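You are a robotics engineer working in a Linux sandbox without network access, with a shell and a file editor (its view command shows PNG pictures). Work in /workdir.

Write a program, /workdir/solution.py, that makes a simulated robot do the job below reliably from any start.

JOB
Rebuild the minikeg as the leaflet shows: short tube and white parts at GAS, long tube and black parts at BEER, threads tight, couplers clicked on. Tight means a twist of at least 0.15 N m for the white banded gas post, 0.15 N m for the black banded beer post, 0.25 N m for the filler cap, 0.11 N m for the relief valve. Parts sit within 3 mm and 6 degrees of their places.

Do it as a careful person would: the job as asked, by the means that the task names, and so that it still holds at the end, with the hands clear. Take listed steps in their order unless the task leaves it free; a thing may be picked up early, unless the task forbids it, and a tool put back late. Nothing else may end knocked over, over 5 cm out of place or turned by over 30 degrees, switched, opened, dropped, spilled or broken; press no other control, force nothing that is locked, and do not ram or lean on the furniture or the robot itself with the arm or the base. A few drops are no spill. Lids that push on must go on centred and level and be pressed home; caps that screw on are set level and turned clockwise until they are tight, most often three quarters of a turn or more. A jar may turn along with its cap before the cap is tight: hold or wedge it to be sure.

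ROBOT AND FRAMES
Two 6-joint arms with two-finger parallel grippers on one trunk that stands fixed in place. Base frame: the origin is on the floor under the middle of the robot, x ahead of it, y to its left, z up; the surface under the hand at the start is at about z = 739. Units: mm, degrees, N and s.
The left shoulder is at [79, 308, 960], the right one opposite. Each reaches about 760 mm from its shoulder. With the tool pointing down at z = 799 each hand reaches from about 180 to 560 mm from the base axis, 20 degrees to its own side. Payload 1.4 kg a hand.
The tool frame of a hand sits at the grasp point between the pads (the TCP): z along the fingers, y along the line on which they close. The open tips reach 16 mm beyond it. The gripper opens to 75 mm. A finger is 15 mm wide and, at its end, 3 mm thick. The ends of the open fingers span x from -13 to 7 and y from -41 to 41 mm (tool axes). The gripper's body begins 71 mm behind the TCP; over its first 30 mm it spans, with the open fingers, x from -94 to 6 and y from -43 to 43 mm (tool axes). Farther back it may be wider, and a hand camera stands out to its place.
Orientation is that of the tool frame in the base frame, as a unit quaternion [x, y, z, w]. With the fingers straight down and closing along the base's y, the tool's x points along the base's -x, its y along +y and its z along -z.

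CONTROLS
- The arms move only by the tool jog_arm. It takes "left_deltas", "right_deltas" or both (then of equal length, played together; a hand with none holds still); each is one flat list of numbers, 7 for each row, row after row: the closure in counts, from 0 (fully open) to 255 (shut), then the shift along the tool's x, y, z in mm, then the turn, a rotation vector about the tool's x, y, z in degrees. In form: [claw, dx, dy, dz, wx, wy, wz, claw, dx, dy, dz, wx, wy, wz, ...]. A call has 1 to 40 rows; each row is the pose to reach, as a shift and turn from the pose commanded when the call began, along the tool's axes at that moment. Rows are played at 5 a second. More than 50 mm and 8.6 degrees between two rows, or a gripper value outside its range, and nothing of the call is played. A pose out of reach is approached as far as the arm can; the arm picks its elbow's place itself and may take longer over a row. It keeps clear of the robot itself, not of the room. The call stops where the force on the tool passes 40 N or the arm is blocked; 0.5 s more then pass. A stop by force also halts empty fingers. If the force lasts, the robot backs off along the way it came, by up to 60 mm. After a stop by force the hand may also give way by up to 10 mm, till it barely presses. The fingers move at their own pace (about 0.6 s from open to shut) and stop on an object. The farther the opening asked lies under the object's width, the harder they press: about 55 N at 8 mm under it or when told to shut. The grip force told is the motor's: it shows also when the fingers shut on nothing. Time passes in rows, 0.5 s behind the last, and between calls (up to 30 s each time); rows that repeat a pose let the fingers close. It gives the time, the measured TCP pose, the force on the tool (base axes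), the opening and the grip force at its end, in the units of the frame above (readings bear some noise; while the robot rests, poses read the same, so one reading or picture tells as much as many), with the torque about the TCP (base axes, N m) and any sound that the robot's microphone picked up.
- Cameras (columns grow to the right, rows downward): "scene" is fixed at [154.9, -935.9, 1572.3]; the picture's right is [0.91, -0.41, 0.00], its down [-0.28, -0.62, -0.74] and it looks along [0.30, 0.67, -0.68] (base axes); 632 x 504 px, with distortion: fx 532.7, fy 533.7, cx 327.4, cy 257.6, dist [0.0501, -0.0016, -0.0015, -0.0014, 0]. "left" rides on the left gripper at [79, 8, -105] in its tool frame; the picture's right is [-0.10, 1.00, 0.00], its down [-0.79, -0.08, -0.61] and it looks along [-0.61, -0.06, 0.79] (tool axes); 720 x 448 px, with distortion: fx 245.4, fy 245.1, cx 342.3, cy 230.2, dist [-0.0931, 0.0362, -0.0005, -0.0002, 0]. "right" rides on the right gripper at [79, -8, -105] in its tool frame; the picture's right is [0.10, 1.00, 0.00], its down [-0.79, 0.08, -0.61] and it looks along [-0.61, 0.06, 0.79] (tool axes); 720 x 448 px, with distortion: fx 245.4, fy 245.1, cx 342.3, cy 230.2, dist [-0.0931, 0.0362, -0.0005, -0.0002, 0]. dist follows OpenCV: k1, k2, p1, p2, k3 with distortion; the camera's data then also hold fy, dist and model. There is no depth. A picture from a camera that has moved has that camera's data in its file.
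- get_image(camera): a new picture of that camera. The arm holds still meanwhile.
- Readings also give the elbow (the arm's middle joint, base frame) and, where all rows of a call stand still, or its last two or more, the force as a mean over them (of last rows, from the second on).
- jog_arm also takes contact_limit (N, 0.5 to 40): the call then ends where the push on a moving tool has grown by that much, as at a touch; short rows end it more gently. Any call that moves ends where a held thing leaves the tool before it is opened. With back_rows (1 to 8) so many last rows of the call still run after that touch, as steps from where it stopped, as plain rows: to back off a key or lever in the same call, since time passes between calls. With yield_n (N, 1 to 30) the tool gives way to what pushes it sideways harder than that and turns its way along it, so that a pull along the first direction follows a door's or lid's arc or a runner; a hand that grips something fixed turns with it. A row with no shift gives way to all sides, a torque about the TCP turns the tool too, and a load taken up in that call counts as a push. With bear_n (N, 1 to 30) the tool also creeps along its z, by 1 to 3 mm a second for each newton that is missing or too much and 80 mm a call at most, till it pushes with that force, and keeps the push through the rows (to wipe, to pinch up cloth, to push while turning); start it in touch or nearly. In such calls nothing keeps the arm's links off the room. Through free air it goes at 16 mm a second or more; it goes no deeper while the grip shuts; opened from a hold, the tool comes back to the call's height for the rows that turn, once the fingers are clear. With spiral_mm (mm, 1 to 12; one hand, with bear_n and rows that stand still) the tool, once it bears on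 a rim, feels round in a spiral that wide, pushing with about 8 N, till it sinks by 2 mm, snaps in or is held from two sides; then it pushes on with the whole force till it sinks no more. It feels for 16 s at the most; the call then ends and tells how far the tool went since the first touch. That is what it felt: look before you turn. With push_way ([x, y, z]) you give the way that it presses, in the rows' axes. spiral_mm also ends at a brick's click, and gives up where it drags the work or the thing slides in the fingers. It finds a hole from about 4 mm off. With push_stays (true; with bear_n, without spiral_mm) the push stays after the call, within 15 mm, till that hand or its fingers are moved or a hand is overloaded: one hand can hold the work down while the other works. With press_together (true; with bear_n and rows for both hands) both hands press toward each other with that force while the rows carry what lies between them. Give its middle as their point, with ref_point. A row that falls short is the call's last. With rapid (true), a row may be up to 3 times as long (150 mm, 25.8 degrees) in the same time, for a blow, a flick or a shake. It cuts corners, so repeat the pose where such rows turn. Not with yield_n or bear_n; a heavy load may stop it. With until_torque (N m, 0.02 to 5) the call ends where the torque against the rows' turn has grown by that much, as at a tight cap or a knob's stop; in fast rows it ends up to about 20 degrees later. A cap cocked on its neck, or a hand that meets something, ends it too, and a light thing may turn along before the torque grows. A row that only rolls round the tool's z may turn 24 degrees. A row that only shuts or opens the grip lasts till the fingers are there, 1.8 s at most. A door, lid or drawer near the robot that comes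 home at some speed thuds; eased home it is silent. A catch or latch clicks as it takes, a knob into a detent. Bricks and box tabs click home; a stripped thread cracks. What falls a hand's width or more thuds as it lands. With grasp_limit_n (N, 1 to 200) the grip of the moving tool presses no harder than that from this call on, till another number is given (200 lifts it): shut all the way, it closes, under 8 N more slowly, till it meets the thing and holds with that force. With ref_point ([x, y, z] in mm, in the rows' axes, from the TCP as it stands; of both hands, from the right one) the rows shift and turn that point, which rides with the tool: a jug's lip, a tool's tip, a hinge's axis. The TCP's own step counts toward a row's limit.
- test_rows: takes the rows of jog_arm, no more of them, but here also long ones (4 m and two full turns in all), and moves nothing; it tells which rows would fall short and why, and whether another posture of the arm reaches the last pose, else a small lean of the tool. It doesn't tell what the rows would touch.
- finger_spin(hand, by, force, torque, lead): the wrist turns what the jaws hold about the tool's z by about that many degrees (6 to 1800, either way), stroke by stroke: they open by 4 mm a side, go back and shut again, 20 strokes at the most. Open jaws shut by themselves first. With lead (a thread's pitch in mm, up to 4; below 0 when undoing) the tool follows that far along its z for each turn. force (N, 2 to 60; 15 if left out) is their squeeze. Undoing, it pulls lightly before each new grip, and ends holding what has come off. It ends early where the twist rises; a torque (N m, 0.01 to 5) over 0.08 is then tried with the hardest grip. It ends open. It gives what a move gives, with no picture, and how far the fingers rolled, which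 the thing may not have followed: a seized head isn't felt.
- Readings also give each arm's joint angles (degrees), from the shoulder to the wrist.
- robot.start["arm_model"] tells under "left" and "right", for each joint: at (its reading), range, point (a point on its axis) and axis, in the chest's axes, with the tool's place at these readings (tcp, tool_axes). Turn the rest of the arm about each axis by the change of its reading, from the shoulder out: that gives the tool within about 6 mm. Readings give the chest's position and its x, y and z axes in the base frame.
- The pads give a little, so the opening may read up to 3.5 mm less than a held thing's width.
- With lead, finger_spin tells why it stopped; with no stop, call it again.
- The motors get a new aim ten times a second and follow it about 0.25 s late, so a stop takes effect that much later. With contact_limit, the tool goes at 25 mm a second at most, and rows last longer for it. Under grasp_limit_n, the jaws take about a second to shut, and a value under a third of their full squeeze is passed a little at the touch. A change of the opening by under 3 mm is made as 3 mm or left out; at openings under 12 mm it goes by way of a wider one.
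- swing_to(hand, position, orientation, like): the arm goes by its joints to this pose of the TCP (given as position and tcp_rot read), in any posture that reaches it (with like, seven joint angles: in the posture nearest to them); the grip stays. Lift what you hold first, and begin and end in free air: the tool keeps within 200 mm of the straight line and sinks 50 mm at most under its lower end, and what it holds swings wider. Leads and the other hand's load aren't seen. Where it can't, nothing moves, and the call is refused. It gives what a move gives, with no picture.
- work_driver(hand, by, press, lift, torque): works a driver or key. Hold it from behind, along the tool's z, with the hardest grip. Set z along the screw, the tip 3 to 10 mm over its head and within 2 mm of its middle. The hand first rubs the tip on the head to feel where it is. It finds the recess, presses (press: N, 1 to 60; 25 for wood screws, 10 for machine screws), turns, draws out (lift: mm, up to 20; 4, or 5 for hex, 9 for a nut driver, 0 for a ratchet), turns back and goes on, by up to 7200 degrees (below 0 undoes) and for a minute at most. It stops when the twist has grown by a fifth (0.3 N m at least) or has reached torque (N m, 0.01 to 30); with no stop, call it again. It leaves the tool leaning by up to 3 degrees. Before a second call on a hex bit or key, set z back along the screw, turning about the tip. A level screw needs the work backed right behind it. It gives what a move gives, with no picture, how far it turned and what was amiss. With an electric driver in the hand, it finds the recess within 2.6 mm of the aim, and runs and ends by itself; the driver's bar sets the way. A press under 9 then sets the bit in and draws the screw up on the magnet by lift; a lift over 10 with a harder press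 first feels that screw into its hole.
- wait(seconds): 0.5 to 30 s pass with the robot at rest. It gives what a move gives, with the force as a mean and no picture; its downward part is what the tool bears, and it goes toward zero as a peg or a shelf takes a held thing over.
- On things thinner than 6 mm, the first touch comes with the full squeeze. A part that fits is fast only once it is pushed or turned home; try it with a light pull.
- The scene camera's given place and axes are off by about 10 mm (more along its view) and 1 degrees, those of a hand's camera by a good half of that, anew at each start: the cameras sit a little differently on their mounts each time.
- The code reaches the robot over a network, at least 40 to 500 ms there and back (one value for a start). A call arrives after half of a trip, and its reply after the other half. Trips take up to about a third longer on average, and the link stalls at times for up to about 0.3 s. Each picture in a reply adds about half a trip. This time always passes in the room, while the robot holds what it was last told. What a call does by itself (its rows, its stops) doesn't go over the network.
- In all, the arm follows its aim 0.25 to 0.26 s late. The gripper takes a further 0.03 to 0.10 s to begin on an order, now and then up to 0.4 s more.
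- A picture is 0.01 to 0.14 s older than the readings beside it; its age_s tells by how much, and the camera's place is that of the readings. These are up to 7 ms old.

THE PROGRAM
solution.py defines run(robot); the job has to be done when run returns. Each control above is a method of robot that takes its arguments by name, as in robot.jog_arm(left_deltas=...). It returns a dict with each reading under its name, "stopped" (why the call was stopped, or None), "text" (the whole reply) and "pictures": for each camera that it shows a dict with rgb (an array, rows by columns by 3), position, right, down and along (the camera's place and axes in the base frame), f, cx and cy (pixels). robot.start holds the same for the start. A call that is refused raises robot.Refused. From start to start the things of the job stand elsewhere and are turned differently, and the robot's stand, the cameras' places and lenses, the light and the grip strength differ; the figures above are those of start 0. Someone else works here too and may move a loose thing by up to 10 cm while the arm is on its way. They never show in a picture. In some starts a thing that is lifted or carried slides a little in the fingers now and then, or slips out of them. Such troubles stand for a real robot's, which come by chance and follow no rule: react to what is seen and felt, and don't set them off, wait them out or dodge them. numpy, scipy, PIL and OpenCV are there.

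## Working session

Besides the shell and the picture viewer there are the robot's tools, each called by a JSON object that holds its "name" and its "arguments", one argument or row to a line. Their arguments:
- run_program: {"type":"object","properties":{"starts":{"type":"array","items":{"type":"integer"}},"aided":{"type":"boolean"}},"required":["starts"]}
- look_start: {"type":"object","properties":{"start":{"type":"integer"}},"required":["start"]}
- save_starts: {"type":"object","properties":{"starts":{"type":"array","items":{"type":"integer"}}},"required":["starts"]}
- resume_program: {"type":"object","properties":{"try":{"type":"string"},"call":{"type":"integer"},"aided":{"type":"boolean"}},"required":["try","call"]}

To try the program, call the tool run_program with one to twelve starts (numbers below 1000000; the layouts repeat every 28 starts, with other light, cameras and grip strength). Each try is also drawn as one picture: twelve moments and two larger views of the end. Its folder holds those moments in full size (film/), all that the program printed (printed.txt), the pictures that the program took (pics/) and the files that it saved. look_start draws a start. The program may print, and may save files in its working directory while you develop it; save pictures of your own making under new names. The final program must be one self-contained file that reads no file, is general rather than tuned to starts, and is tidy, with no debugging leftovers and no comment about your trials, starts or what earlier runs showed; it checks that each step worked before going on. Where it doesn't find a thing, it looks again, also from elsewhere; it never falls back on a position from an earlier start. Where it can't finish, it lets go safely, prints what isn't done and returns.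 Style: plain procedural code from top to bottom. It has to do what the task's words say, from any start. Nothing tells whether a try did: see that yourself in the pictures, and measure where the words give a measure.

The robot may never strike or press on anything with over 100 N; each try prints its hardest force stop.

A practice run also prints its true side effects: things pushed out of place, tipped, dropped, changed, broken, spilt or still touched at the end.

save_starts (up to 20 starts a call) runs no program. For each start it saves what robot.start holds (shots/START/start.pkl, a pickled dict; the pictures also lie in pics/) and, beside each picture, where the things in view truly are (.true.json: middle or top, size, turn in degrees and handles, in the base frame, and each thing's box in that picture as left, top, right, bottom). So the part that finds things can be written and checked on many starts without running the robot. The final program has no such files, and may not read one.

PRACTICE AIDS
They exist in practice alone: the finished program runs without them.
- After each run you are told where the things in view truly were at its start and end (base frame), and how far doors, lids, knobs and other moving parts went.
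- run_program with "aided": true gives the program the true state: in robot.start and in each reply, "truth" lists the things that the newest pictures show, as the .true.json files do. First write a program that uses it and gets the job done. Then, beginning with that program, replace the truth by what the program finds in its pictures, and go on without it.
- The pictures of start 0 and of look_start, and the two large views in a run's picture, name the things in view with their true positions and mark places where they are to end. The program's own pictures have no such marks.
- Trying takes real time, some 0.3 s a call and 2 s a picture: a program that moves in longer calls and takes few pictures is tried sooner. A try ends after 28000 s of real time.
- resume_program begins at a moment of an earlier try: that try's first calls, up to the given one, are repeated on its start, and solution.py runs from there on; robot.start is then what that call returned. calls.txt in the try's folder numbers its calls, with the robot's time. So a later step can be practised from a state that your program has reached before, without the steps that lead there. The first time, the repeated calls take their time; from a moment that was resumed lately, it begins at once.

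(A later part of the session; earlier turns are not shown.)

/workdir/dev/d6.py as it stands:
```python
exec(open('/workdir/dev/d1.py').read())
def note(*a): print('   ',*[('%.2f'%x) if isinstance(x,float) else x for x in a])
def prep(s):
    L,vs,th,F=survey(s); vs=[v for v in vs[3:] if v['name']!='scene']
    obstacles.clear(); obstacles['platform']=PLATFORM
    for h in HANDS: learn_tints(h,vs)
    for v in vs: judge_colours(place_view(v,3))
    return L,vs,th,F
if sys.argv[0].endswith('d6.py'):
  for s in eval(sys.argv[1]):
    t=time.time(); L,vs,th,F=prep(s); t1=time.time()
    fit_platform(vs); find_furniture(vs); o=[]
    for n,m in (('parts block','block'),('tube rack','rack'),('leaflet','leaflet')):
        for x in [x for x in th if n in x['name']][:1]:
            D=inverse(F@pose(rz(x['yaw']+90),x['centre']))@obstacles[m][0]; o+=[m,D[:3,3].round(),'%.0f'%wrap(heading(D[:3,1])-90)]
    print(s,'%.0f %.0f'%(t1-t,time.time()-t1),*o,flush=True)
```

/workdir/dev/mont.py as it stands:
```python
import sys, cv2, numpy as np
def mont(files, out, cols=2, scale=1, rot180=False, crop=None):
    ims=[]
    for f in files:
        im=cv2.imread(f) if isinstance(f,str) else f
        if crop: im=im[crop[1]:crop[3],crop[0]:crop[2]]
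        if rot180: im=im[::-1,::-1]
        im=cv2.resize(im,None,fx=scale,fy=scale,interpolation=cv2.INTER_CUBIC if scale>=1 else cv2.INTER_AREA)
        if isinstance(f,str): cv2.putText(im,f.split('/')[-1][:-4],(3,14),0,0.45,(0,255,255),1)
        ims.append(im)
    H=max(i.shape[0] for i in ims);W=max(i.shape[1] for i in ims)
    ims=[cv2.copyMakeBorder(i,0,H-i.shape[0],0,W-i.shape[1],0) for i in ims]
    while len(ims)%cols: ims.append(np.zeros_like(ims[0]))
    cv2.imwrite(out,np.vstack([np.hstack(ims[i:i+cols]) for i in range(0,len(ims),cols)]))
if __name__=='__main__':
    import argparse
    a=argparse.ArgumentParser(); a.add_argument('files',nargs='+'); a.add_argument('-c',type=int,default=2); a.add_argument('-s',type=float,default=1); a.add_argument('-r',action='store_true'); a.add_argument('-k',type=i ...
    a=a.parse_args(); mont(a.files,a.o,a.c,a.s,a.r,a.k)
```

```bash
cd /workdir && cat src/80_place.py src/90_job.py dev/harness.py
```

```text
# ---------------------------------------------------------------- lining up over the keg

def on_keg(place, height):
    return keg["pose"] @ shift(place + Z * height)


def held_pose(hand):
    return tool(hand) @ arms[hand]["held"]["grip"]


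def cylinders_of(kind, T):
    rows = PROFILES[kind]
    return [(T, max(a[1], b[1]), a[0], b[0]) for a, b in zip(rows, rows[1:]) if b[0] > a[0]]


def look_with_both(screens):
    """Views of both hands, each hand put where the keg in its own picture says it is, if the keg shows well there."""
    views = [look(hand) for hand in HANDS]
    for view in views:
        fit = fit_keg(view, keg["pose"], [1.5, 1.5, 1.5, 0.3, 0.3, 0.5], (6, 2, 1.5), screens)
        if fit["match"] < 0.6:
            fit = max(fit, fit_keg(view, keg["pose"], [3, 3, 3, 0.5, 0.5, 1], (16, 6, 2, 1.5), screens), key=lambda fit: fit["match"])
        note("  anchor", view["name"], fit["match"], fit["points"], to_step(inverse(keg["pose"]) @ fit["pose"]))
        view["anchored"] = fit["match"] > 0.5 and fit["points"] > 50
        if view["anchored"]:
            view["camera"] = keg["pose"] @ inverse(fit["pose"]) @ view["camera"]
        view["tool"] = view["camera"] @ inverse(mount(view["name"]))
    hulls = [hand_hulls(view["tool"], gap(view["name"]), 0.5) for view in views]
    return [dict(view, hulls=own[:-2] + other) for view, own, other in zip(views, hulls, hulls[::-1])]


def sharpness(view, rows, way):
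    """How well the visible ones of these outline rows tell a shift along the way."""
    seen = visible(view, rows[:, :3])
    rows = rows[seen]
    uv = pixels(view, rows[:, :3])
    along, moved = unit(pixels(view, rows[:, :3] + rows[:, 3:6]) - uv), pixels(view, rows[:, :3] + way) - uv
    return 0.01 + np.tanh(np.abs(along[:, 0] * moved[:, 1] - along[:, 1] * moved[:, 0]) / 2).sum() * seen.mean()


def watch(hand, kind, T, depth, postures=()):
    """Takes the hand to where its camera best tells the place of a part over the keg along the direction depth.

    It stays clear of the postures that the other arm is going to take.
    """
    target = apply(T, Z * 8) if T[2, 3] > keg["pose"][2, 3] - 5 else apply(T, Z * length_of(kind))
    outline, marks = part_outline(kind), apply(T, SKINS[kind][np.isin(SKINS[kind][:, 7], list(HUES)), :3])

    def blur(q):
        view = imagined(hand, q)
        eye = view["camera"][:3, 3]
        rows = outline(apply(inverse(T), eye))
        rows = rows[rows[:, 2] < 50 + target[2] - T[2, 3]]
        coloured = visible(view, marks).mean() if len(marks) else 0
        lid = moved_rows(keg["pose"], keg_outline(apply(inverse(keg["pose"]), eye))[::3])
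        flat = max(0.0, 0.35 - unit(eye - target)[2])
        return (1 + 6 * flat) * (1 / sharpness(view, moved_rows(T, rows), depth) / (1 + 2 * coloured) + 0.5 / sharpness(view, lid, depth))
    things = [shape for q in postures if q is not None for shape in arm_shapes(OTHER[hand], q)]
    travel_to_any(hand, sorted(viewpoints(hand, target, (90, 260), 120, (-10, 65), 16, 45, things), key=blur))


def measure_held(hand):
    """Finds with both cameras how the part sits in the hand, where it may have slid or swung; tells whether it was made out."""
    check_held(hand)
    held, T = arms[hand]["held"], tool(hand)
    kind = held["kind"]
    views = look_with_both(cylinders_of(kind, held_pose(hand)))
    seen_tool = views[HANDS.index(hand)]["tool"]
    guess, pivot = seen_tool @ held.get("seen grip", held["grip"]), seen_tool @ shift(held["pad"])
    found, score = max([search_part(views, kind, guess, [2, 0.5, 2, 0.8, 3, 0.8], pivot) for _ in range(3)], key=lambda entry: entry[1])
    note("held fit", score, to_step(inverse(pivot) @ found @ inverse(guess) @ pivot))
    seen = score > SEEN and any(view["anchored"] for view in views)
    if seen:
        held.update({"grip": inverse(T) @ found, "seen grip": inverse(seen_tool) @ found})
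    versus(kind, found)
    return seen


def holding_at(hand, goal):
    """The tool pose nearest to the present one that has the held part at the goal."""
    part = held_pose(hand)
    return pose(turn_onto(part[:3, 2], goal[:3, 2]) @ part[:3, :3], goal[:3, 3]) @ inverse(arms[hand]["held"]["grip"])


def line_up(hand, place):
    """Brings the held part's lower end to just over the mouth that it has to enter; tells whether the cameras confirm that."""
    held = arms[hand]["held"]
    top, mouth, led = [HEIGHTS[held["kind"]][key] for key in ("top", "mouth", "led")]
    T = hold_for(hand, on_keg(place, mouth))
    park(OTHER[hand])
    move_to(hand, shift(Z * (top - mouth + 30)) @ T)
    check_held(hand)
    glide(hand, shift(Z * (top - mouth + 14)) @ T)
    depth = unit(((tool(hand) @ mount(hand))[:3, 3] - held_pose(hand)[:3, 3]) * [1, 1, 0.4])
    set_jaws(OTHER[hand], 75)
    watch(OTHER[hand], held["kind"], held_pose(hand), depth, [joints_for(hand, shift(Z * (led - mouth + up)) @ T, 0) for up in (0, RISE)])
    if not measure_held(hand):
        return False
    if top > mouth:
        glide(hand, holding_at(hand, on_keg(place, top + 4)), 30)
    goal = on_keg(place, mouth + 3)
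    glide(hand, holding_at(hand, goal), 30)
    settle(hand, held["grip"][:3, 3], goal[:3, 3], 0.8)
    if not measure_held(hand):
        return False
    return settle(hand, held["grip"][:3, 3], goal[:3, 3], 0.4) < 2


def lower(hand, place, height, speed=15.0, square=True):
    """Leads the held part down to this height, setting it upright on the way if asked to."""
    goal = on_keg(place, height)
    glide(hand, holding_at(hand, goal) if square else shift(goal[:3, 3] - held_pose(hand)[:3, 3]) @ tool(hand), speed, free=False)
    where(hand, place, "lower %d" % height)


def feel_round(hand, place, height):
    """Leads the held part round in a spiral while it bears lightly on the rim."""
    T = holding_at(hand, on_keg(place, height))
    path = [joints_for(hand, shift(rz(1440 * share) @ X * 3 * np.sin(np.pi * share ** 3) ** 0.5) @ T, 0) for share in np.linspace(0, 0.999, 48)]
    follow(hand, [q for q in path if q is not None] or [arms[hand]["q"]], free=False)
    where(hand, place, "felt")


def entered(hand, place):
    seen, end = measure_held(hand), apply(inverse(on_keg(place, 0)), held_pose(hand)[:3, 3])
    return seen and end[2] < HEIGHTS[arms[hand]["held"]["kind"]]["safe"] and norm(end[:2]) < 3.5


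def insert(hand, place):
    """Sets the held part into its place and lets go once the cameras show it to have entered."""
    kind = arms[hand]["held"]["kind"]
    heights = HEIGHTS[kind]
    entry = max(heights["led"], heights["mouth"] - 8)
    for _ in range(4):
        if line_up(hand, place):
            lower(hand, place, entry, square=False)
            inside = entered(hand, place)
            if not inside:
                feel_round(hand, place, entry)
                inside = entered(hand, place)
            if inside:
                lower(hand, place, heights["led"], 30)
                return let_go(hand)
        glide(hand, shift(Z * (on_keg(place, heights["top"] + 20) - held_pose(hand))[2, 3]) @ tool(hand), 30)
    keg["doubted"] = True
    raise Trouble("the %s doesn't go into its place" % kind)


def inspect(kind, place, heights):
    """The pose of a part that sits on the keg at about one of these heights, or None if no look shows it there."""
    for attempt in range(4):
        views = [view for view in look_with_both(cylinders_of(kind, on_keg(place, heights[0]))) if view["anchored"]]
        fits = [search_part(views, kind, on_keg(place, height), [0.6, 0.6, 1.5, 2, 2, 0]) for height in heights if views]
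        note("inspect", kind, *["%.0f/%.1f" % (f[1], f[0][2, 3] - keg["pose"][2, 3]) for f in fits])
        found, score = max(fits, key=lambda entry: entry[1], default=(None, 0))
        if score > SEEN:
            versus(kind, found)
            return found
        park(HANDS[attempt % 2])
        watch(OTHER[HANDS[attempt % 2]], kind, on_keg(place, heights[0]), Z)
    return None


# ---------------------------------------------------------------- making fast

def widest_stroke(kind, T):
    """The hand and the tool poses for the longest clockwise stroke on a part that stands at T."""
    best = (0, None, None)
    for hand, slant in itertools.product(HANDS, (10, 20, 30, 40)):
        things = surroundings(hand, other_arm=False)
        poses = [hold["tool"] for hold in grips_on(kind, T, slant)][::-1]
        joints = [joints_for(hand, place, 7) for place in poses]
        free = [q is not None and joints_for(hand, shift(Z * RISE) @ place) is not None and clearance(hand, q, things, GRIPS[kind][2] + 14) > 3
                for q, place in zip(joints, poses)]
        for usable, run in itertools.groupby(zip(free * 2, poses * 2), key=lambda entry: entry[0]):
            stroke = [place for _, place in run]
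            if usable and len(stroke) - slant / 5 + 6 > best[0]:
                best = (len(stroke) - slant / 5 + 6, hand, stroke)
    if best[1] is None:
        raise Trouble("no room to turn the %s" % kind)
    return best[1:]


def turned_about(spot, degrees, T):
    return shift(spot) @ pose(rz(degrees)) @ shift(-spot) @ T


def reach_for(hand, T, width):
    park(OTHER[hand])
    set_jaws(hand, width + SLACK)
    move_to(hand, shift(Z * RISE) @ T)
    glide(hand, T)


def screw_down(kind, T, twist, expected):
    """Turns the part stroke by stroke till it resists with well over this twist; tells whether it came to that."""
    hand, stroke = widest_stroke(kind, T)
    height, _, width, _ = GRIPS[kind]
    spot, span = apply(T, Z * height), 15 * (len(stroke) - 1)

    def path(first, last, step):
        return [joints_for(hand, turned_about(spot, -first - (last - first) * share, stroke[0]), 0) for share in eased(abs(last - first) / step)]
    note("stroke", hand, len(stroke), angle(stroke[0][:3, 2], -Z))
    reach_for(hand, stroke[0], width)
    turned, resisted, tight = 0.0, False, False
    for _ in range(30):
        settle(hand, apply(inverse(stroke[0]), spot), spot, 1.0, 2)
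        set_jaws(hand, 0, grasp_limit_n=200)
        if abs(gap(hand) - width) > 4:
            raise Trouble("the fingers miss the %s" % kind)
        done = 0
        while (resisted or turned > expected) and done < 30 and not tight:
            reply = follow(hand, path(done, done + 5, 12), free=False)
            done, tight = done + 5, reply[hand + "_torque"][2] > 1.3 * twist + 0.09
            note("  test", done, reply[hand + "_torque"], reply[hand + "_force"], arms[hand]["aim"][5] - arms[hand]["q"][5], sounds(reply))
        if not tight:
            reply = follow(hand, path(done, span, 8), free=False, until_torque=twist + 0.05)
            resisted = bool(reply["stopped"])
        done = (heading(stroke[0][:3, 1]) - heading(tool(hand)[:3, 1]) + 20) % 360 - 20
        turned += done
        note("turned", turned, gap(hand), reply[hand + "_force"], reply[hand + "_torque"], resisted, sounds(reply))
        set_jaws(hand, width + SLACK)
        peek(hand, kind)
        if tight:
            break
        follow(hand, path(done, 0, 20), rapid=True)
    glide(hand, shift(Z * RISE) @ tool(hand))
    return tight


def press_home(kind, T, by_spout):
    """Grips the coupler by its body or its spout and presses ever harder till it snaps on; tells whether it did."""
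    hand, stroke = widest_stroke(kind, T)
    place = shift(Z * 24 * by_spout) @ stroke[len(stroke) // 2]
    reach_for(hand, place, GRIPS[kind][2])
    settle(hand, np.zeros(3), place[:3, 3], 0.8, 4)
    set_jaws(hand, 0, grasp_limit_n=200)
    start, aim = tool(hand), forward(hand, arms[hand]["aim"])
    aims, snapped = [arms[hand]["aim"]], False
    for depth in range(8, 140, 8):
        aims.append(solve(hand, shift(-Z * depth) @ aim))
        reply = send(hand, aims[-1:] * 2)
        snapped = "snap" in str(reply.get("heard"))
        note("  press", depth, tool(hand)[:3, 3] - start[:3, 3], reply[hand + "_force"], sounds(reply))
        if snapped or reply["stopped"] or reply[hand + "_force"][2] > 33 or norm((tool(hand) - start)[:3, 3]) > 12:
            break
    if not reply["stopped"]:
        send(hand, aims[::-1] + aims[:1])
    set_jaws(hand, GRIPS[kind][2] + SLACK)
    glide(hand, shift(Z * RISE) @ tool(hand))
    return snapped


# ---------------------------------------------------------------- the job

# The parts in the leaflet's order, each with its place on the lid.
PLACES = {"short tube": GAS, "long tube": BEER, "gas poppet": GAS, "beer poppet": BEER, "gas post": GAS, "beer post": BEER,
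          "ring": NECK, "cap": NECK, "valve": NECK, "gas coupler": GAS, "beer coupler": BEER}
# For each thread, the twist asked for in N m and the turn in degrees by which it is usually tight.
THREADS = {"gas post": (0.15, 1700), "beer post": (0.15, 1700), "cap": (0.15, 1200), "valve": (0.11, 1200)}


def clear_hands():
    """Gets both hands empty and out of the way."""
    for hand in HANDS:
        if arms[hand]["held"] and gap(hand) < 2.5:
            arms[hand]["held"] = None
    for hand in sorted(HANDS, key=lambda hand: arms[hand]["held"] is not None):
        if not arms[hand]["held"]:
            send(hand, [arms[hand]["q"]])
            set_jaws(hand, gap(hand) + SLACK)
        if clearance(hand, arms[hand]["q"], surroundings(hand), gap(hand)) < 20 and straight(hand, tool(hand), backed(tool(hand))):
            glide(hand, backed(tool(hand)))
        if arms[hand]["held"]:
            put_away(hand)
        park(hand)


def set_in_place(name, remaining):
    """Brings a loose part from wherever it is to its place on the keg."""
    kind, place = kind_of(name), PLACES[name]
    heights = HEIGHTS[kind]
    if keg["doubted"]:
        relocate_keg()
    if name not in parts:
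        survey(remaining, [])
    if name not in parts:
        raise Trouble("the %s isn't to be seen" % name)
    hand = fetch(name, on_keg(place, heights["mouth"]))
    insert(hand, place)
    T = inspect(kind, place, [heights["rest"], heights["mouth"]])
    if T is None:
        raise Trouble("the %s hasn't stayed in its place" % name)
    if T[2, 3] > on_keg(place, heights["mouth"] - 2.5)[2, 3]:
        put_down_on_map(name, kind, T)
        raise Trouble("the %s sits too high" % name)


def make_fast(name, attempt):
    """Screws or clicks on a part that rests in its place."""
    kind, place = kind_of(name), PLACES[name]
    rest, seat = HEIGHTS[kind]["rest"], HEIGHTS[kind]["seat"]
    if kind in THREADS and not screw_down(kind, on_keg(place, rest), *THREADS[kind]):
        raise Trouble("the %s doesn't get tight" % name)
    if "coupler" in kind and not press_home(kind, on_keg(place, rest), attempt % 2):
        raise Trouble("the %s doesn't click" % name)
    if rest > seat:
        inspect(kind, place, [seat, rest])


def with_retries(count, action):
    for attempt in range(count):
        try:
            if attempt:
                clear_hands()
            return action(attempt)
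        except Trouble as trouble:
            note("TROUBLE", trouble)
            print("Setback:", trouble)
            if attempt == count - 1:
                raise


def rebuild(remaining):
    while remaining:
        name = remaining[0]
        with_retries(6, lambda attempt: set_in_place(name, remaining))
        checkpoint("in " + name)
        with_retries(3, lambda attempt: make_fast(name, attempt))
        keg["fitted"].append((kind_of(name), PLACES[name], HEIGHTS[kind_of(name)]["seat"]))
        remaining.pop(0)
        checkpoint(name)


def run(robot):
    remaining = list(PLACES)
    try:
        survey(remaining, look_round(robot))
        checkpoint("survey")
        check_map()
        rebuild(remaining)
    except Trouble as trouble:
        print("Giving up:", trouble)
    try:
        clear_hands()
    except Trouble as trouble:
        print("The hands aren't parked:", trouble)
    print("Not done: " + ", ".join(remaining) if remaining else "The keg is rebuilt.")

# ================= dev harness
import pickle, time, os, traceback, copy
np.set_printoptions(precision=2, suppress=True, linewidth=170)
LOG = dict(views=[], calls=[], notes=[], n=0)
class Proxy:
    def __init__(s, robot): s.r = robot; s.start = robot.start; s.Refused = robot.Refused
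    def __getattr__(s, name):
        def f(**kw):
            LOG['n'] += 1
            r = getattr(s.r, name)(**kw)
            if r.get('truth'): LOG['truth'] = r['truth']
            LOG['calls'].append(dict(n=LOG['n'], name=name, kw={k: (v if 'deltas' not in k else len(v) // 7) for k, v in kw.items()}, r={k: v for k, v in r.items() if k != 'pictures'}, aim={h: arms[h]['aim'] for h in HANDS}))
            return r
        return f
_look = look
def look(name):
    v = _look(name)
    v['n'] = LOG['n']; v['truth'] = LOG.get('truth')
    LOG['views'].append(dict({k: x for k, x in v.items() if k not in ('rgb', 'hulls')}, errors=copy.deepcopy(errors), keg=copy.deepcopy(keg), held={h: copy.deepcopy(arms[h]['held']) for h in HANDS}))
    return v
def note(*a):
    t = '%4d %6.1f ' % (LOG['n'], robot_link['readings']['clock']) + ' '.join(('%.2f' % x) if isinstance(x, float) else str(x) for x in a)
    open('notes.txt', 'a').write(t + '\n')
STATE = ('errors', 'keg', 'sightings', 'arms', 'obstacles', 'parts', 'progress', 'first_views', 'tints')
def checkpoint(tag):
    st = {k: globals()[k] for k in STATE if k in globals()}
    st['first_views'] = {k: dict(v, rgb=np.zeros(v['rgb'].shape[:2] + (0,))) for k, v in first_views.items()}
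    pickle.dump((LOG['n'], st), open('ck_%s.pkl' % tag, 'wb')); note('CHECKPOINT', tag)
    pickle.dump(LOG, open('log.pkl', 'wb'))
def restore(path, robot=None):
    n, st = pickle.load(open(path, 'rb'))
    for k, v in st.items():
        g = globals()[k]; g.clear(); (g.update if isinstance(g, dict) else g.extend)(v)
    LOG['n'] = n
    if robot is not None:
        robot_link['robot'] = robot
        robot_link['readings'] = [c['r'] for c in pickle.load(open(os.path.dirname(path) + '/log.pkl', 'rb'))['calls'] if c['n'] <= n and 'clock' in c['r']][-1]
job=run
def run(robot):
    t0 = time.process_time(); t1 = time.time()
    try:
        main(Proxy(robot))
    except Exception:
        print(traceback.format_exc()[-1500:])
    checkpoint('end')
    print('cpu %.0f real %.0f calls %d' % (time.process_time() - t0, time.time() - t1, LOG['n']))
KIND={'short gas tube':'short tube','long beer tube':'long tube','poppet valve':'poppet','white banded gas post':'gas post','black banded beer post':'beer post','sealing ring':'ring','filler cap':'cap','relief valve':'valve','gas coupler':'gas coupler','beer coupler':'beer coupler'}
def truth_frame(th):
    k=[t for t in th if t['name']=='minikeg'][0]
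    return inverse(pose(rz(k['yaw']),np.array(k['centre'])+[0,0,LID_HEIGHT-75]))
def map_from_truth(views):
    th={}
    for c in LOG['calls']:
        for t in c['r'].get('truth') or []: th[t['name'],tuple(np.round(np.array(t['centre'])/8)) if 'poppet' in t['name'] else 0]=t
    th=list(th.values()); F=keg['pose']@truth_frame(th)
    for t in th:
        if t['name'] in KIND:
            k=KIND[t['name']]; mk=lambda yaw: F@pose(rz(yaw)@ry(t['tilt']),t['centre'])@shift(-Z*length_of(k)/2)
            T=mk(t['yaw'])
            if t['tilt']>45 and k in ('valve','poppet','short tube'):
                vs=sorted(views,key=lambda v:-coverage(v,middle_of(k,T)+corners((-20,20),(-20,20),[0])).min())[:4]
                T=max([fit_part(vs,k,mk(y),[1.5,1.5,1,1,1,6],(4,2)) for y in range(0,360,15)],key=lambda f:f['match'])['pose']
            put_down_on_map(k+('2' if k in parts else ''),k,T)
        elif t['name']!='minikeg': obstacles[t['name']]=(F@pose(rz(t['yaw']),t['centre']),np.array(t['size'])/2)
    del obstacles['unseen'],obstacles['beyond']
    obstacles['bench']=(shift((500,0,bench_z()-100)),(900,1500,100))
def tell(*kinds):
    th=LOG.get('truth')
    if not th: return
    if not [t for t in th if t['name']=='minikeg']: return note('no keg in truth')
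    F=truth_frame(th)
    for t in th:
        if KIND.get(t['name']) in kinds and norm(apply(F,t['centre'])[:2])<85: note('TRUTH',t['name'],apply(F,t['centre'])-Z*length_of(KIND[t['name']])/2,'tilt',t['tilt'],'yaw',t['yaw'])
        if t['name']=='minikeg' and 'keg' in kinds: note('TRUTH keg',t['centre'],t['yaw'])
def sounds(r): return [l for l in r['text'].split('\n') if not l.startswith(('left','right','chest','clock','stopped'))]
def peek(hand,*kind): look(hand); tell(*kind)
def where(hand,place,tag=''):
    P=inverse(on_keg(place,0))@tool(hand)@arms[hand]['held']['grip']; r=robot_link['readings']
    note(tag,'tip',P[:3,3],'axis',np.degrees(P[:2,2]),'F',r[hand+'_force'],'w',gap(hand),r['stopped'],sounds(r))
_search_part=search_part
def search_part(views,kind,T,spread,pivot=None):
    f=_search_part(views,kind,T,spread,pivot)
    LOG.setdefault('fits',[]).append(dict(n=LOG['n'],views=[(v['n'],v['camera']) for v in views],kind=kind,start=T,spread=spread,pivot=pivot,fit=dict(pose=f[0],match=f[1])))
    return f
def versus(kind,P):
    th=LOG.get('truth')
    if not th or not [t for t in th if t['name']=='minikeg']: return
    F=truth_frame(th); P=inverse(keg['pose'])@P; m=middle_of(kind,P)
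    ts=[t for t in th if KIND.get(t['name'])==kind]
    if ts:
        t=min(ts,key=lambda t:norm(apply(F,t['centre'])-m)); note('  versus',kind,'end',P[:3,3],'tilt %.0f/%d'%(angle(P[:3,2],Z),t['tilt']),'err',m-apply(F,t['centre']))
NAMES=['short tube','long tube','gas poppet','beer poppet','gas post','beer post','ring','cap','valve','gas coupler','beer coupler']
def check_map():
    if 'truth' not in LOG: return
    th={}
    for c in LOG['calls']:
        for t in c['r'].get('truth') or []: th[t['name'],tuple(np.round(np.array(t['centre'])/8)) if 'poppet' in t['name'] else 0]=t
    th=list(th.values()); F=keg['pose']@truth_frame(th)
    o=['%s %.0f'%(n[:7],min(norm(apply(F,t['centre'])-middle_of(p['kind'],p['pose'])) for t in th if KIND.get(t['name'])==p['kind'])) for n,p in parts.items()]
    note('MAP',*o)
```

```bash
cd /workdir && ls shots | tr '\n' ' '; ls shots/0 shots/0/pics; cat shots/0/pics/*scene.true.json | head -c 3500; echo; cat dev/off.py; cat dev/n.sh dev/st.py dev/ed.py; free -m; nproc
```

```text
0 1 10 11 12 13 14 15 16 17 18 19 2 20 21 22 23 24 25 26 27 28 29 3 4 5 6 7 8 9 shots/0:
pics
start.pkl

shots/0/pics:
000_left.json
000_left.png
000_left.true.json
000_right.json
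000_right.png
000_right.true.json
000_scene.json
000_scene.png
000_scene.true.json
{"time_s": 0.0, "things": [{"name": "minikeg", "centre": [308.0, -129.0, 815.0], "size": [174.0, 171.0, 152.0], "yaw": -174.0, "tilt": 0, "foot_top_z": [739.0, 891.0], "box": [183, 230, 275, 333]}, {"name": "short gas tube", "centre": [618.0, 175.0, 744.0], "size": [14.0, 14.0, 52.0], "yaw": 110.0, "tilt": 87, "foot_top_z": [734.0, 754.0], "box": [308, 186, 320, 196]}, {"name": "poppet valve", "centre": [291.0, 188.0, 752.0], "size": [11.0, 11.0, 27.0], "yaw": -104.0, "tilt": 0, "foot_top_z": [739.0, 766.0], "box": [187, 212, 193, 221]}, {"name": "long beer tube", "centre": [542.0, 202.0, 810.0], "size": [14.0, 14.0, 130.0], "yaw": -81.0, "tilt": 0, "foot_top_z": [745.0, 875.0], "box": [277, 149, 282, 167]}, {"name": "poppet valve", "centre": [626.0, 143.0, 752.0], "size": [11.0, 11.0, 27.0], "yaw": 164.0, "tilt": 0, "foot_top_z": [739.0, 766.0], "box": [318, 191, 322, 200]}, {"name": "sealing ring", "centre": [599.0, -226.0, 743.0], "size": [55.0, 54.0, 8.0], "yaw": 83.0, "tilt": 0, "foot_top_z": [739.0, 747.0], "box": [363, 281, 389, 302]}, {"name": "white banded gas post", "centre": [470.0, -13.0, 752.0], "size": [26.0, 26.0, 41.0], "yaw": -159.0, "tilt": 90, "foot_top_z": [739.0, 764.0], "box": [278, 237, 296, 253]}, {"name": "gas coupler", "centre": [398.0, -272.0, 753.0], "size": [30.0, 30.0, 60.0], "yaw": 159.0, "tilt": 94, "foot_top_z": [736.0, 770.0], "box": [283, 323, 314, 339]}, {"name": "black banded beer post", "centre": [464.0, 301.0, 752.0], "size": [26.0, 26.0, 41.0], "yaw": -51.0, "tilt": 90, "foot_top_z": [739.0, 764.0], "box": [234, 176, 242, 181]}, {"name": "beer coupler", "centre": [355.0, -378.0, 753.0], "size": [30.0, 30.0, 60.0], "yaw": -87.0, "tilt": 94, "foot_top_z":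 [736.0, 770.0], "box": [284, 361, 307, 394]}, {"name": "filler cap", "centre": [476.0, -119.0, 753.0], "size": [54.0, 53.0, 28.0], "yaw": -103.0, "tilt": 0, "foot_top_z": [739.0, 767.0], "box": [293, 261, 317, 285]}, {"name": "relief valve", "centre": [618.0, -48.0, 749.0], "size": [21.0, 20.0, 30.0], "yaw": -91.0, "tilt": 90, "foot_top_z": [739.0, 759.0], "box": [342, 235, 354, 244]}, {"name": "parts block", "centre": [424.0, 135.0, 748.0], "size": [140.0, 50.0, 18.0], "yaw": -93.0, "tilt": 0, "foot_top_z": [739.0, 757.0]}, {"name": "tube rack", "centre": [548.0, 171.0, 757.0], "size": [120.0, 60.0, 36.0], "yaw": -81.0, "tilt": 0, "foot_top_z": [739.0, 775.0], "box": [278, 181, 310, 211]}]}
import glob,pickle,sys,time,json,os
sys.path.insert(0,'/workdir/dev')
for _f in sorted(glob.glob('/workdir/src/*.py')): exec(compile(open(_f).read(),_f,'exec'))
from mont import mont
np.set_printoptions(precision=2,suppress=True,linewidth=170)
def overlay(view,sets,centre=None,half=60,scale=4,gamma=1):
    im=view['rgb'][...,::-1]
    im=(255*(np.clip(im,0,255)/255)**gamma).astype(np.uint8)
    if centre is None: u0=v0=0
    else:
        c=pixels(view,centre); u0,v0=int(np.clip(c[0],0,im.shape[1]))-half,int(np.clip(c[1],0,im.shape[0]))-half
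        im=cv2.copyMakeBorder(im,half,half,half,half,0)[v0+half:v0+3*half,u0+half:u0+3*half]
    im=cv2.resize(im,None,fx=scale,fy=scale,interpolation=cv2.INTER_CUBIC)
    for P,col in zip(sets,[(0,255,0),(0,0,255),(255,255,0),(255,0,255)]*9):
        for u,v in np.clip((pixels(view,P)-[u0,v0]+.5)*scale-.5,-99,9999): cv2.circle(im,(int(round(u)),int(round(v))),0 if scale<2 else 1,col,-1)
    return im[::-1,::-1].copy() if view['name']!='scene' else im
def start_truth(s):
    th={}
    for c in ('scene','left','right'):
        for t in json.load(open(f'/workdir/shots/{s}/pics/000_{c}.true.json'))['things']: th[t['name'],tuple(t['centre'])]=t
    return list(th.values())
def load_run(d, ck='end'):
    d=d if os.path.isdir(d) else '/workdir/runs/'+d
    L=pickle.load(open(d+'/log.pkl','rb'))
    n,st=pickle.load(open(d+'/ck_%s.pkl'%ck,'rb'))
    for k,v in st.items():
        if k in globals():
            g=globals()[k]; g.clear(); (g.update if isinstance(g,dict) else g.extend)(v)
    robot_link['readings']=[c['r'] for c in L['calls'] if c['n']<=n and 'clock' in c['r']][-1]
    L['dir']=d
    fs=sorted(glob.glob(d+'/pics/*.png'),key=lambda f:int(os.path.basename(f).split('_')[0]))
    for v,f in zip(L['views'][::-1],fs[::-1]): v['file']=f; assert v['name'] in f
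    return L
def get_view(L,v,replace=True):
    if isinstance(v,int): v=[x for x in L['views'] if x['n']==v][0]
    f=v['file']
    v=dict(v,rgb=cv2.imread(f)[...,::-1].astype(np.float32))
    v['brightness']=float(np.median(v['rgb'][::8,::8]))
    if not replace: errors.update(v['errors']); keg.update(v['keg'])
    place_view(v)
    if keg['pose'] is not None: v['cylinders']=keg_cylinders(keg['pose'])
    return v
def run_truth(L):
    th={}
    for c in L['calls']:
        for t in c['r'].get('truth') or []: th[t['name'],tuple(t['centre'])]=t
    return list(th.values())
def truth_frame(th):
    k=[t for t in th if t['name']=='minikeg'][0]
    return keg['pose']@inverse(pose(rz(k['yaw']),np.array(k['centre'])+[0,0,LID_HEIGHT-75]))
KIND={'short gas tube':'short tube','long beer tube':'long tube','poppet valve':'poppet','white banded gas post':'gas post','black banded beer post':'beer post','sealing ring':'ring','filler cap':'cap','relief valve':'valve','gas coupler':'gas coupler','beer coupler':'beer coupler'}
def truth_pose(t,F,yaw=None):
    R=rz(t['yaw'] if yaw is None else yaw)@ry(t['tilt'])
    return F@pose(R,t['centre'])@shift(-Z*length_of(KIND[t['name']])/2)
def note(*a): pass
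def outline_pts(v,kind,T):
    P=apply(T,part_outline(kind)(apply(inverse(T),v['camera'][:3,3]))[:,:3]); return P[visible(v,P)]
def zoom(v,c,mm=30,px=320,sets=(),up=Z,gamma=1):
    """virtual camera looking at c"""
    e=v['camera'][:3,3]; f=unit(c-e); r=unit(np.cross(f,up)); d=np.cross(f,r)
    g=np.linspace(-mm,mm,px); P=c+g[None,:,None]*r+g[:,None,None]*d
    im=sample(v['rgb'],pixels(v,P),cv2.INTER_CUBIC)[...,::-1]
    im=(255*(np.clip(im,0,255)/255)**gamma).astype(np.uint8).copy()
    for Q,col in zip(sets,[(0,255,0),(0,0,255),(255,255,0),(255,0,255)]*9):
        w=np.asarray(Q).reshape(-1,3)-e; w=w*(norm(c-e)/(w@f))[:,None]
        for a,b in np.clip((np.c_[w@r,w@d]+mm)/(2*mm)*(px-1),-9,9999): cv2.circle(im,(int(round(a)),int(round(b))),1 if px/mm>7 else 0,col,-1)
    cv2.putText(im,str(v.get('n','')),(2,12),0,.45,(0,255,255),1)
    return im
#!/bin/bash
# n.sh run from to [exclude-regex]
awk -v a=$2 -v b=$3 '$1>=a && $1<=b' /workdir/runs/$1/notes.txt | grep -Ev "${4:-ZZZZ}" | sed -E 's/\["(left|right) joints allow[^]]*\]"\]?//; s/ +/ /g; s/\[ /[/g; s/ None//; s/ \[\]//; s/array//g; s/np.float64//g; s/^ ?([0-9]+) [0-9.]+/\1/' | cut -c1-${W:-130}
exec(open('/workdir/dev/off.py').read())
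for run in sys.argv[1:]:
    L=load_run(run)
    for c in L['calls']:
        r=c['r']
        if r.get('stopped'):
            h='left' if 'left hand' in r['stopped'] else 'right'; q=read_joints(h,r); T,p,a=chain(h,q)
            print(run,c['n'],r['clock'],h,q.round().astype(int),'tcp',T[:3,3].round(),'elbow',p[2].round(),'wrist',p[3].round(),'F',r[h+'_force'],r['stopped'][28:75])
def sub(p,a,b):
    s=open(p).read(); assert a in s,(p,a); open(p,'w').write(s.replace(a,b))
def between(p,a,b,new):
    s=open(p).read(); i=s.index(a); j=s.index(b,i) if b else len(s); open(p,'w').write(s[:i]+new+s[j:])
               total        used        free      shared  buff/cache   available
Mem:            3984         353        3531          13         325        3631
Swap:              0           0           0
2
```

```bash
cd /workdir && python3 -c "
import cv2,numpy as np,glob
ims=[cv2.imread(glob.glob('shots/%d/pics/*scene.png'%s)[0]) for s in range(28)]
print(ims[0].shape)
ims=[cv2.putText(cv2.resize(i,(316,252),interpolation=cv2.INTER_AREA),str(k),(5,20),0,0.7,(0,0,255),2) for k,i in enumerate(ims)]
cv2.imwrite('tmp/a.png',np.vstack([np.hstack(ims[r*6:r*6+6]+[0*ims[0]]*(6-len(ims[r*6:r*6+6]))) for r in range(5)]))
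"
```

```text
(504, 632, 3)
```

View /workdir/tmp/a.png

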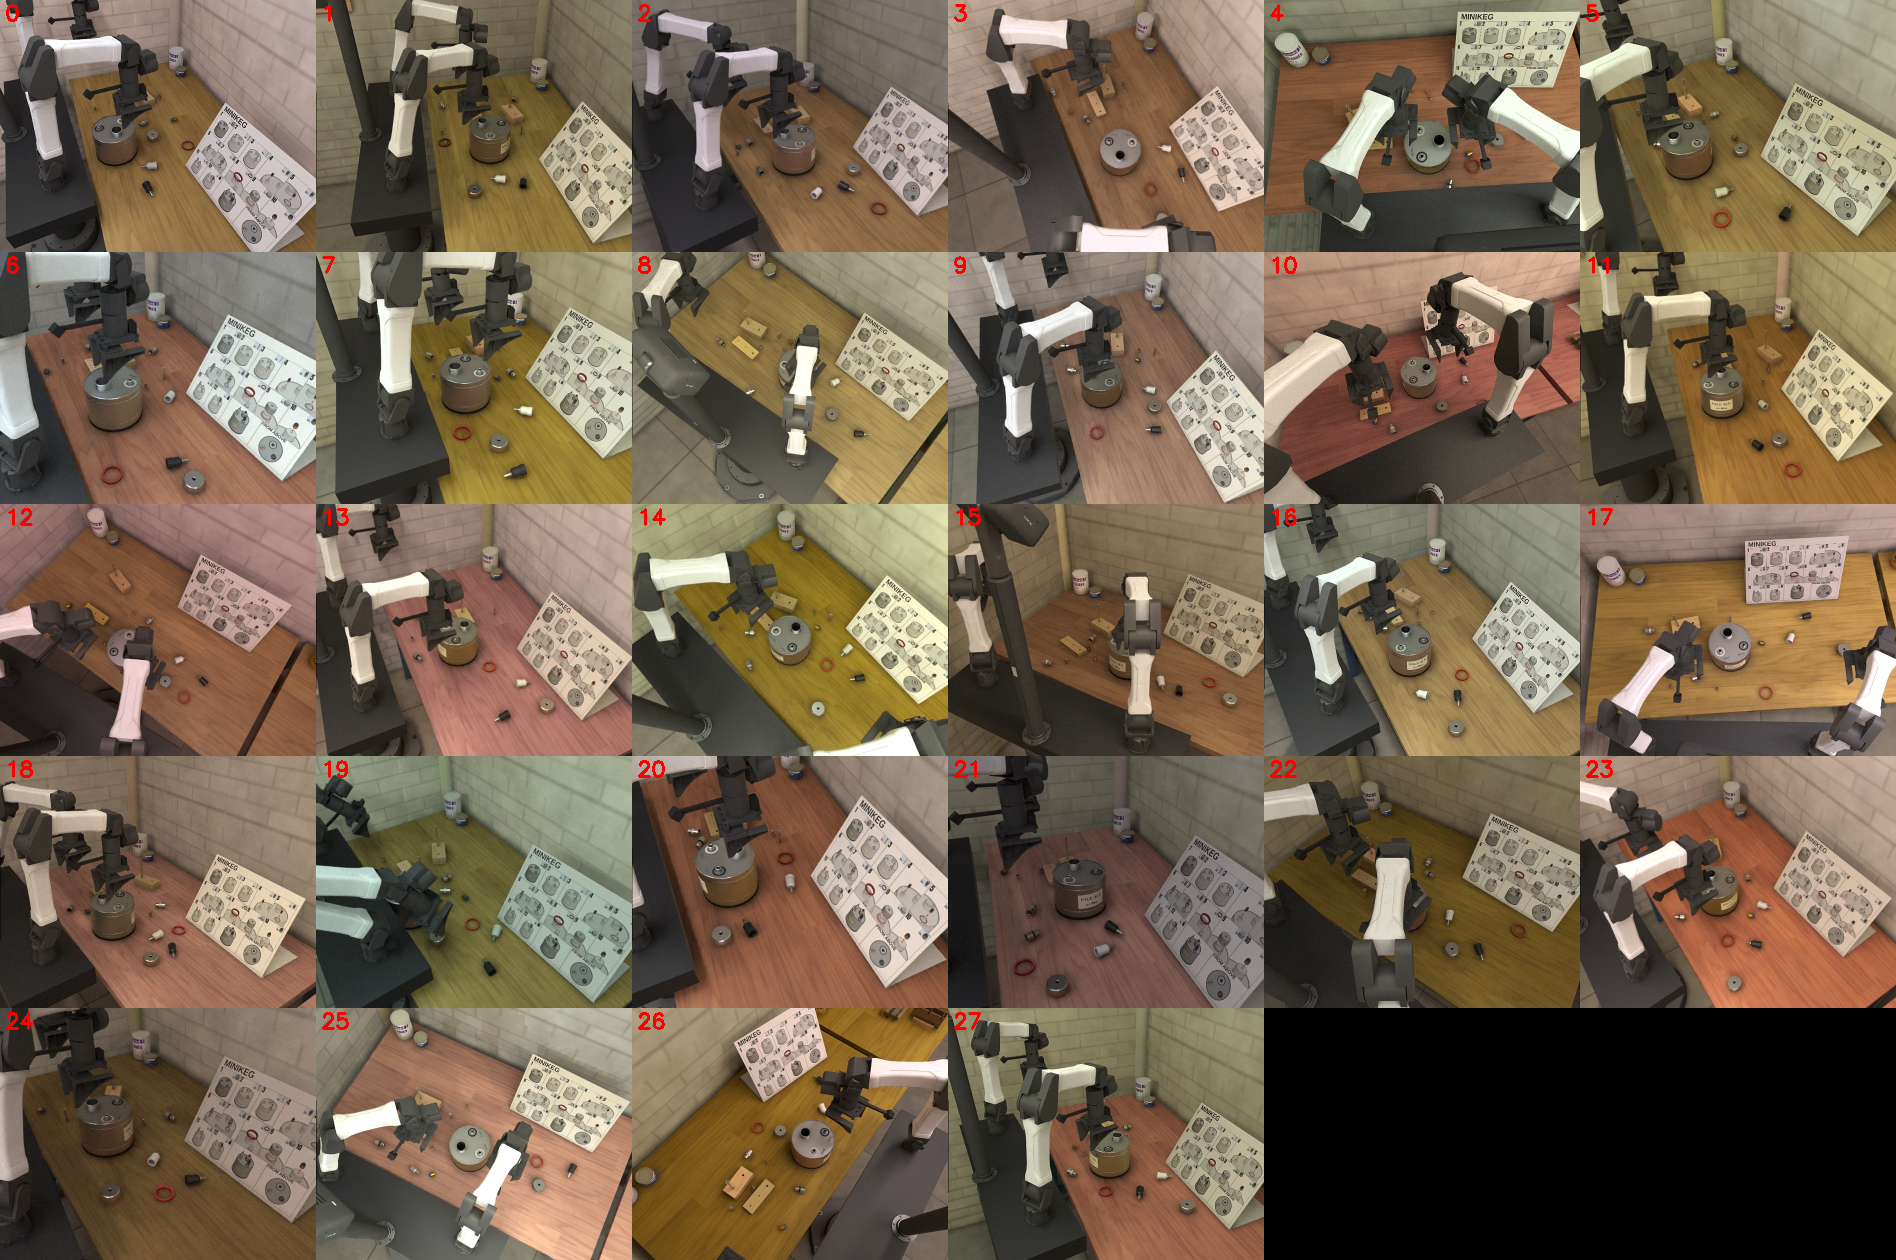

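```bash
cd /workdir && ls runs | tr '\n' ' '; echo; cat dev/d7.py dev/d8.py dev/d10.py dev/mont.py; du -sh runs; df -h . | tail -1
```

```text
003_start7 004_start7 005_start7 006_start1 006_start6 006_start9 007_start1 008_start1 008_start6 008_start9 009_start1 010_start1 011_start0 012_start1 012_start10 012_start11 012_start12 012_start2 012_start3 012_start4 012_start5 012_start6 012_start7 012_start8 012_start9 013_start5 013_start8 014_start5 015_start5 016_start4 016_start5 016_start8 017_start4 018_start4 019_start4 020_start4 021_start4 022_start4 023_start10 023_start6 024_start8 025_start8 026_start8 027_start8 028_start8 029_start8 030_start8 031_start8 032_start8 033_start3 033_start5 033_start8 034_start0 034_start1 034_start10 034_start11 034_start12 034_start2 034_start4 034_start5 034_start6 034_start7 034_start8 034_start9 
exec(open('/workdir/dev/d6.py').read())
def note(*a): pass
for s in eval(sys.argv[1]):
    L,vs,th,F=prep(s); fit_platform(vs); find_furniture(vs); t=time.time(); parts.clear()
    lab=pickle.load(open('tmp/lab%d.pkl'%s,'rb')); ALL=R=[]; places={}
    find_parts(vs,list(PROFILES)+['poppet2'])
    for r in R:
        kind,T=r['kind'],r['pose']
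        near=min(lab,key=lambda l:norm(middle_of(l[0],l[1])-middle_of(kind,T))-7*(l[0]==kind)); d=norm(middle_of(near[0],near[1])-middle_of(kind,T))
        r.update(near=near[0],d=d,ok=near[0]==kind and d<9 and angle(T[:3,2],near[1][:3,2])<25,s=s)
    miss=[(k,middle_of(k,T).round(),len(best_views(vs,middle_of(k,T)[None],9)),max([p[2] for m in places for p in places[m] if norm(p[:2]-middle_of(k,T)[:2])<12],default=0)) for k,T,_ in lab if not any(r['kind']==k and norm(r['pose'][:3,3]-T[:3,3])<10 and angle(T[:3,2],r['pose'][:3,2])<25 for r in parts.values())]
    print(s,len(R),'%.0fs'%(time.time()-t),'missed',miss,flush=True); pickle.dump(R,open('tmp/R%d.pkl'%s,'wb'))
exec(open('/workdir/dev/off.py').read())
R=sum([pickle.load(open('tmp/R%d.pkl'%s,'rb')) for s in range(13)],[])
fm=lambda r:'s%d f%.0f c%.0f/%.0f m%.2f b%.2f k%.2f n%d'%(r['s'],r['f'],r['colour'],r['score'],r['match'],r['bare'],r['mk'],r['n'])
for k in PROFILES:
    G=[r for r in R if r['kind']==k and r['ok']]; G=[r for r in G if not any(o['s']==r['s'] and o['f']>r['f'] and norm(o['pose'][:3,3]-r['pose'][:3,3])<15 for o in G)]
    print(k,len(G),'median %.0f'%np.median([r['f'] for r in G]))
    print('   worst ',' | '.join(fm(r) for r in sorted(G,key=lambda r:r['f'])[:3]))
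    for r in sorted([r for r in R if r['kind']==k and not r['ok'] and not (r['near']==k and r['d']<20)],key=lambda r:-r['f'])[:3]: print('   false ',fm(r),r['near'] if r['d']<30 else r['pose'][:2,3].round(),upright(r['pose']))
exec(open('/workdir/dev/d6.py').read())
def note(*a): pass
ims=[]
for s,k,p in eval(sys.argv[1]):
    L,vs,th,F=prep(s); fit_platform(vs); find_furniture(vs); R=pickle.load(open('tmp/R%d.pkl'%s,'rb'))
    for kk in ('ring',): screen_off_part(vs,kk,max([r for r in R if r['kind']==kk],key=lambda r:r['f'])['pose'])
    c=[r for r in R if r['kind']==k and min(norm(r['pose'][:2,3]-p[:2]),norm(middle_of(k,r['pose'])[:2]-p[:2]))<12]; r=max(c,key=lambda r:r['f'],default=None)
    P=middle_of(k,r['pose']) if r else np.r_[p[:2],bench_z()+(p[2] if len(p)>2 else 10)]
    print(s,k,r and {a:round(float(b),2) for a,b in r.items() if a in('f','score','colour','match','bare','mk')})
    bv=best_views(vs,P[None],3); print([coverage(v,P[None]) for v in bv])
    for v in bv: ims+=[zoom(v,P,60,260,[outline_pts(v,k,r['pose'])] if r else [],gamma=.8),zoom(dict(v,rgb=np.dstack([v['strange'],v['strange'],1-v['open']]).astype(np.float32)*255),P,60,260)]
    ims+=[np.zeros((260,260,3),np.uint8)]*(6-2*len(bv))
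mont(ims,'tmp/a.png',6)
import sys, cv2, numpy as np
def mont(files, out, cols=2, scale=1, rot180=False, crop=None):
    ims=[]
    for f in files:
        im=cv2.imread(f) if isinstance(f,str) else f
        if crop: im=im[crop[1]:crop[3],crop[0]:crop[2]]
        if rot180: im=im[::-1,::-1]
        im=cv2.resize(im,None,fx=scale,fy=scale,interpolation=cv2.INTER_CUBIC if scale>=1 else cv2.INTER_AREA)
        if isinstance(f,str): cv2.putText(im,f.split('/')[-1][:-4],(3,14),0,0.45,(0,255,255),1)
        ims.append(im)
    H=max(i.shape[0] for i in ims);W=max(i.shape[1] for i in ims)
    ims=[cv2.copyMakeBorder(i,0,H-i.shape[0],0,W-i.shape[1],0) for i in ims]
    while len(ims)%cols: ims.append(np.zeros_like(ims[0]))
    cv2.imwrite(out,np.vstack([np.hstack(ims[i:i+cols]) for i in range(0,len(ims),cols)]))
if __name__=='__main__':
    import argparse
    a=argparse.ArgumentParser(); a.add_argument('files',nargs='+'); a.add_argument('-c',type=int,default=2); a.add_argument('-s',type=float,default=1); a.add_argument('-r',action='store_true'); a.add_argument('-k',type=int,nargs=4); a.add_argument('-o',default='/workdir/tmp/a.png')
    a=a.parse_args(); mont(a.files,a.o,a.c,a.s,a.r,a.k)
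1.7G	runs
/dev/vda        252G  3.3G   78G   4% /
```

```bash
cd /workdir && cat dev/d6.py dev/d5.py dev/d1.py | head -80; ls runs | head -20; ls tmp | head -80 | tr '\n' ' '
```

```text
exec(open('/workdir/dev/d1.py').read())
def note(*a): print('   ',*[('%.2f'%x) if isinstance(x,float) else x for x in a])
def prep(s):
    L,vs,th,F=survey(s); vs=[v for v in vs[3:] if v['name']!='scene']
    obstacles.clear(); obstacles['platform']=PLATFORM
    for h in HANDS: learn_tints(h,vs)
    for v in vs: judge_colours(place_view(v,3))
    return L,vs,th,F
if sys.argv[0].endswith('d6.py'):
  for s in eval(sys.argv[1]):
    t=time.time(); L,vs,th,F=prep(s); t1=time.time()
    fit_platform(vs); find_furniture(vs); o=[]
    for n,m in (('parts block','block'),('tube rack','rack'),('leaflet','leaflet')):
        for x in [x for x in th if n in x['name']][:1]:
            D=inverse(F@pose(rz(x['yaw']+90),x['centre']))@obstacles[m][0]; o+=[m,D[:3,3].round(),'%.0f'%wrap(heading(D[:3,1])-90)]
    print(s,'%.0f %.0f'%(t1-t,time.time()-t1),*o,flush=True)
exec(open('/workdir/dev/d4.py').read())
D=[]
for s in range(13):
    L,vs,th,F=prep(s); V={v['n']:v for v in vs}; C={}
    for k,T,per in pickle.load(open('tmp/lab%d.pkl'%s,'rb')):
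        sk=skin(k,1.5)
        for n,P,m in per:
            v=V[n]
            if n not in C:
                im=shades(cv2.GaussianBlur(v['rgb'],(0,0),0.6)); g=backdrop(im,v['wood']); C[n]=np.dstack([im-np.dstack([g[...,0],0*g[...,1:]+v['grey'][1:]]),norm((im-g)/[.1,.02,.03])]).astype(np.float32)
            eye=apply(inverse(P),v['camera'][:3,3]); f=(unit(eye-sk[:,:3])*sk[:,3:6]).sum(1)
            ok=(f>0.2)&~self_hidden(k,sk[:,:3],eye)&visible(v,apply(P,sk[:,:3]))
            if ok.sum()<3: continue
            c=sample(C[n],pixels(v,apply(P,sk[ok,:3]))[None])[0]; w=(f*sk[:,6])[ok]
            D.append(np.c_[c,w/w.sum()**.7,sk[ok,7],np.full(len(c),list(PROFILES).index(k)),np.full(len(c),s)])
D=np.vstack(D); np.save('tmp/mat.npy',D)
for m,K in zip(range(1,7),(3,2,2,2,2,2)):
    d=D[(D[:,5]==m)]; print(m,'benchlike',np.average(d[:,3]<2,weights=d[:,4])); d=d[d[:,3]>2]; x,w=d[:,:3],d[:,4]
    best=None
    for rep in range(4):
        mu=x[RANDOM.choice(len(x),K)]; sd=np.tile(x.std(0),(K,1)); pi=np.ones(K)/K
        for it in range(60):
            p=pi*np.exp(-.5*(((x[:,None]-mu)/sd)**2).sum(2))/sd.prod(1); ll=(w*np.log(p.sum(1)+.3)).sum()/w.sum(); r=p/(p.sum(1,keepdims=True)+.3)*w[:,None]
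            pi=r.sum(0)/r.sum(); mu=r.T@x/r.sum(0)[:,None]; sd=np.sqrt(r.T@x**2/r.sum(0)[:,None]-mu**2+[.01,.0002,.0002])
        if best is None or ll>best[0]: best=(ll,np.c_[pi,mu,sd])
    print(best[0]); print(best[1])
exec(open('/workdir/dev/off.py').read())
def survey(s):
    L=load_run('011_start0' if s==0 else '012_start%d'%s); keg['fitted']=[]
    vs=[get_view(L,v) for v in L['views']]; th=run_truth(L); F=truth_frame(th)
    return L,vs,th,F
003_start7
004_start7
005_start7
006_start1
006_start6
006_start9
007_start1
008_start1
008_start6
008_start9
009_start1
010_start1
011_start0
012_start1
012_start10
012_start11
012_start12
012_start2
012_start3
012_start4
R0.pkl R1.pkl R10.pkl R11.pkl R12.pkl R2.pkl R3.pkl R4.pkl R5.pkl R6.pkl R7.pkl R8.pkl R9.pkl a.png b.png cal1.pkl cal6.pkl cal9.pkl e.py held lab0.pkl lab1.pkl lab10.pkl lab11.pkl lab12.pkl lab2.pkl lab3.pkl lab4.pkl lab5.pkl lab6.pkl lab7.pkl lab8.pkl lab9.pkl mat.npy o1 o1.txt o2 o2.txt p_012_start1.png p_012_start10.png p_012_start3.png p_012_start4.png p_012_start7.png q.py q2.py src_bak1 
```

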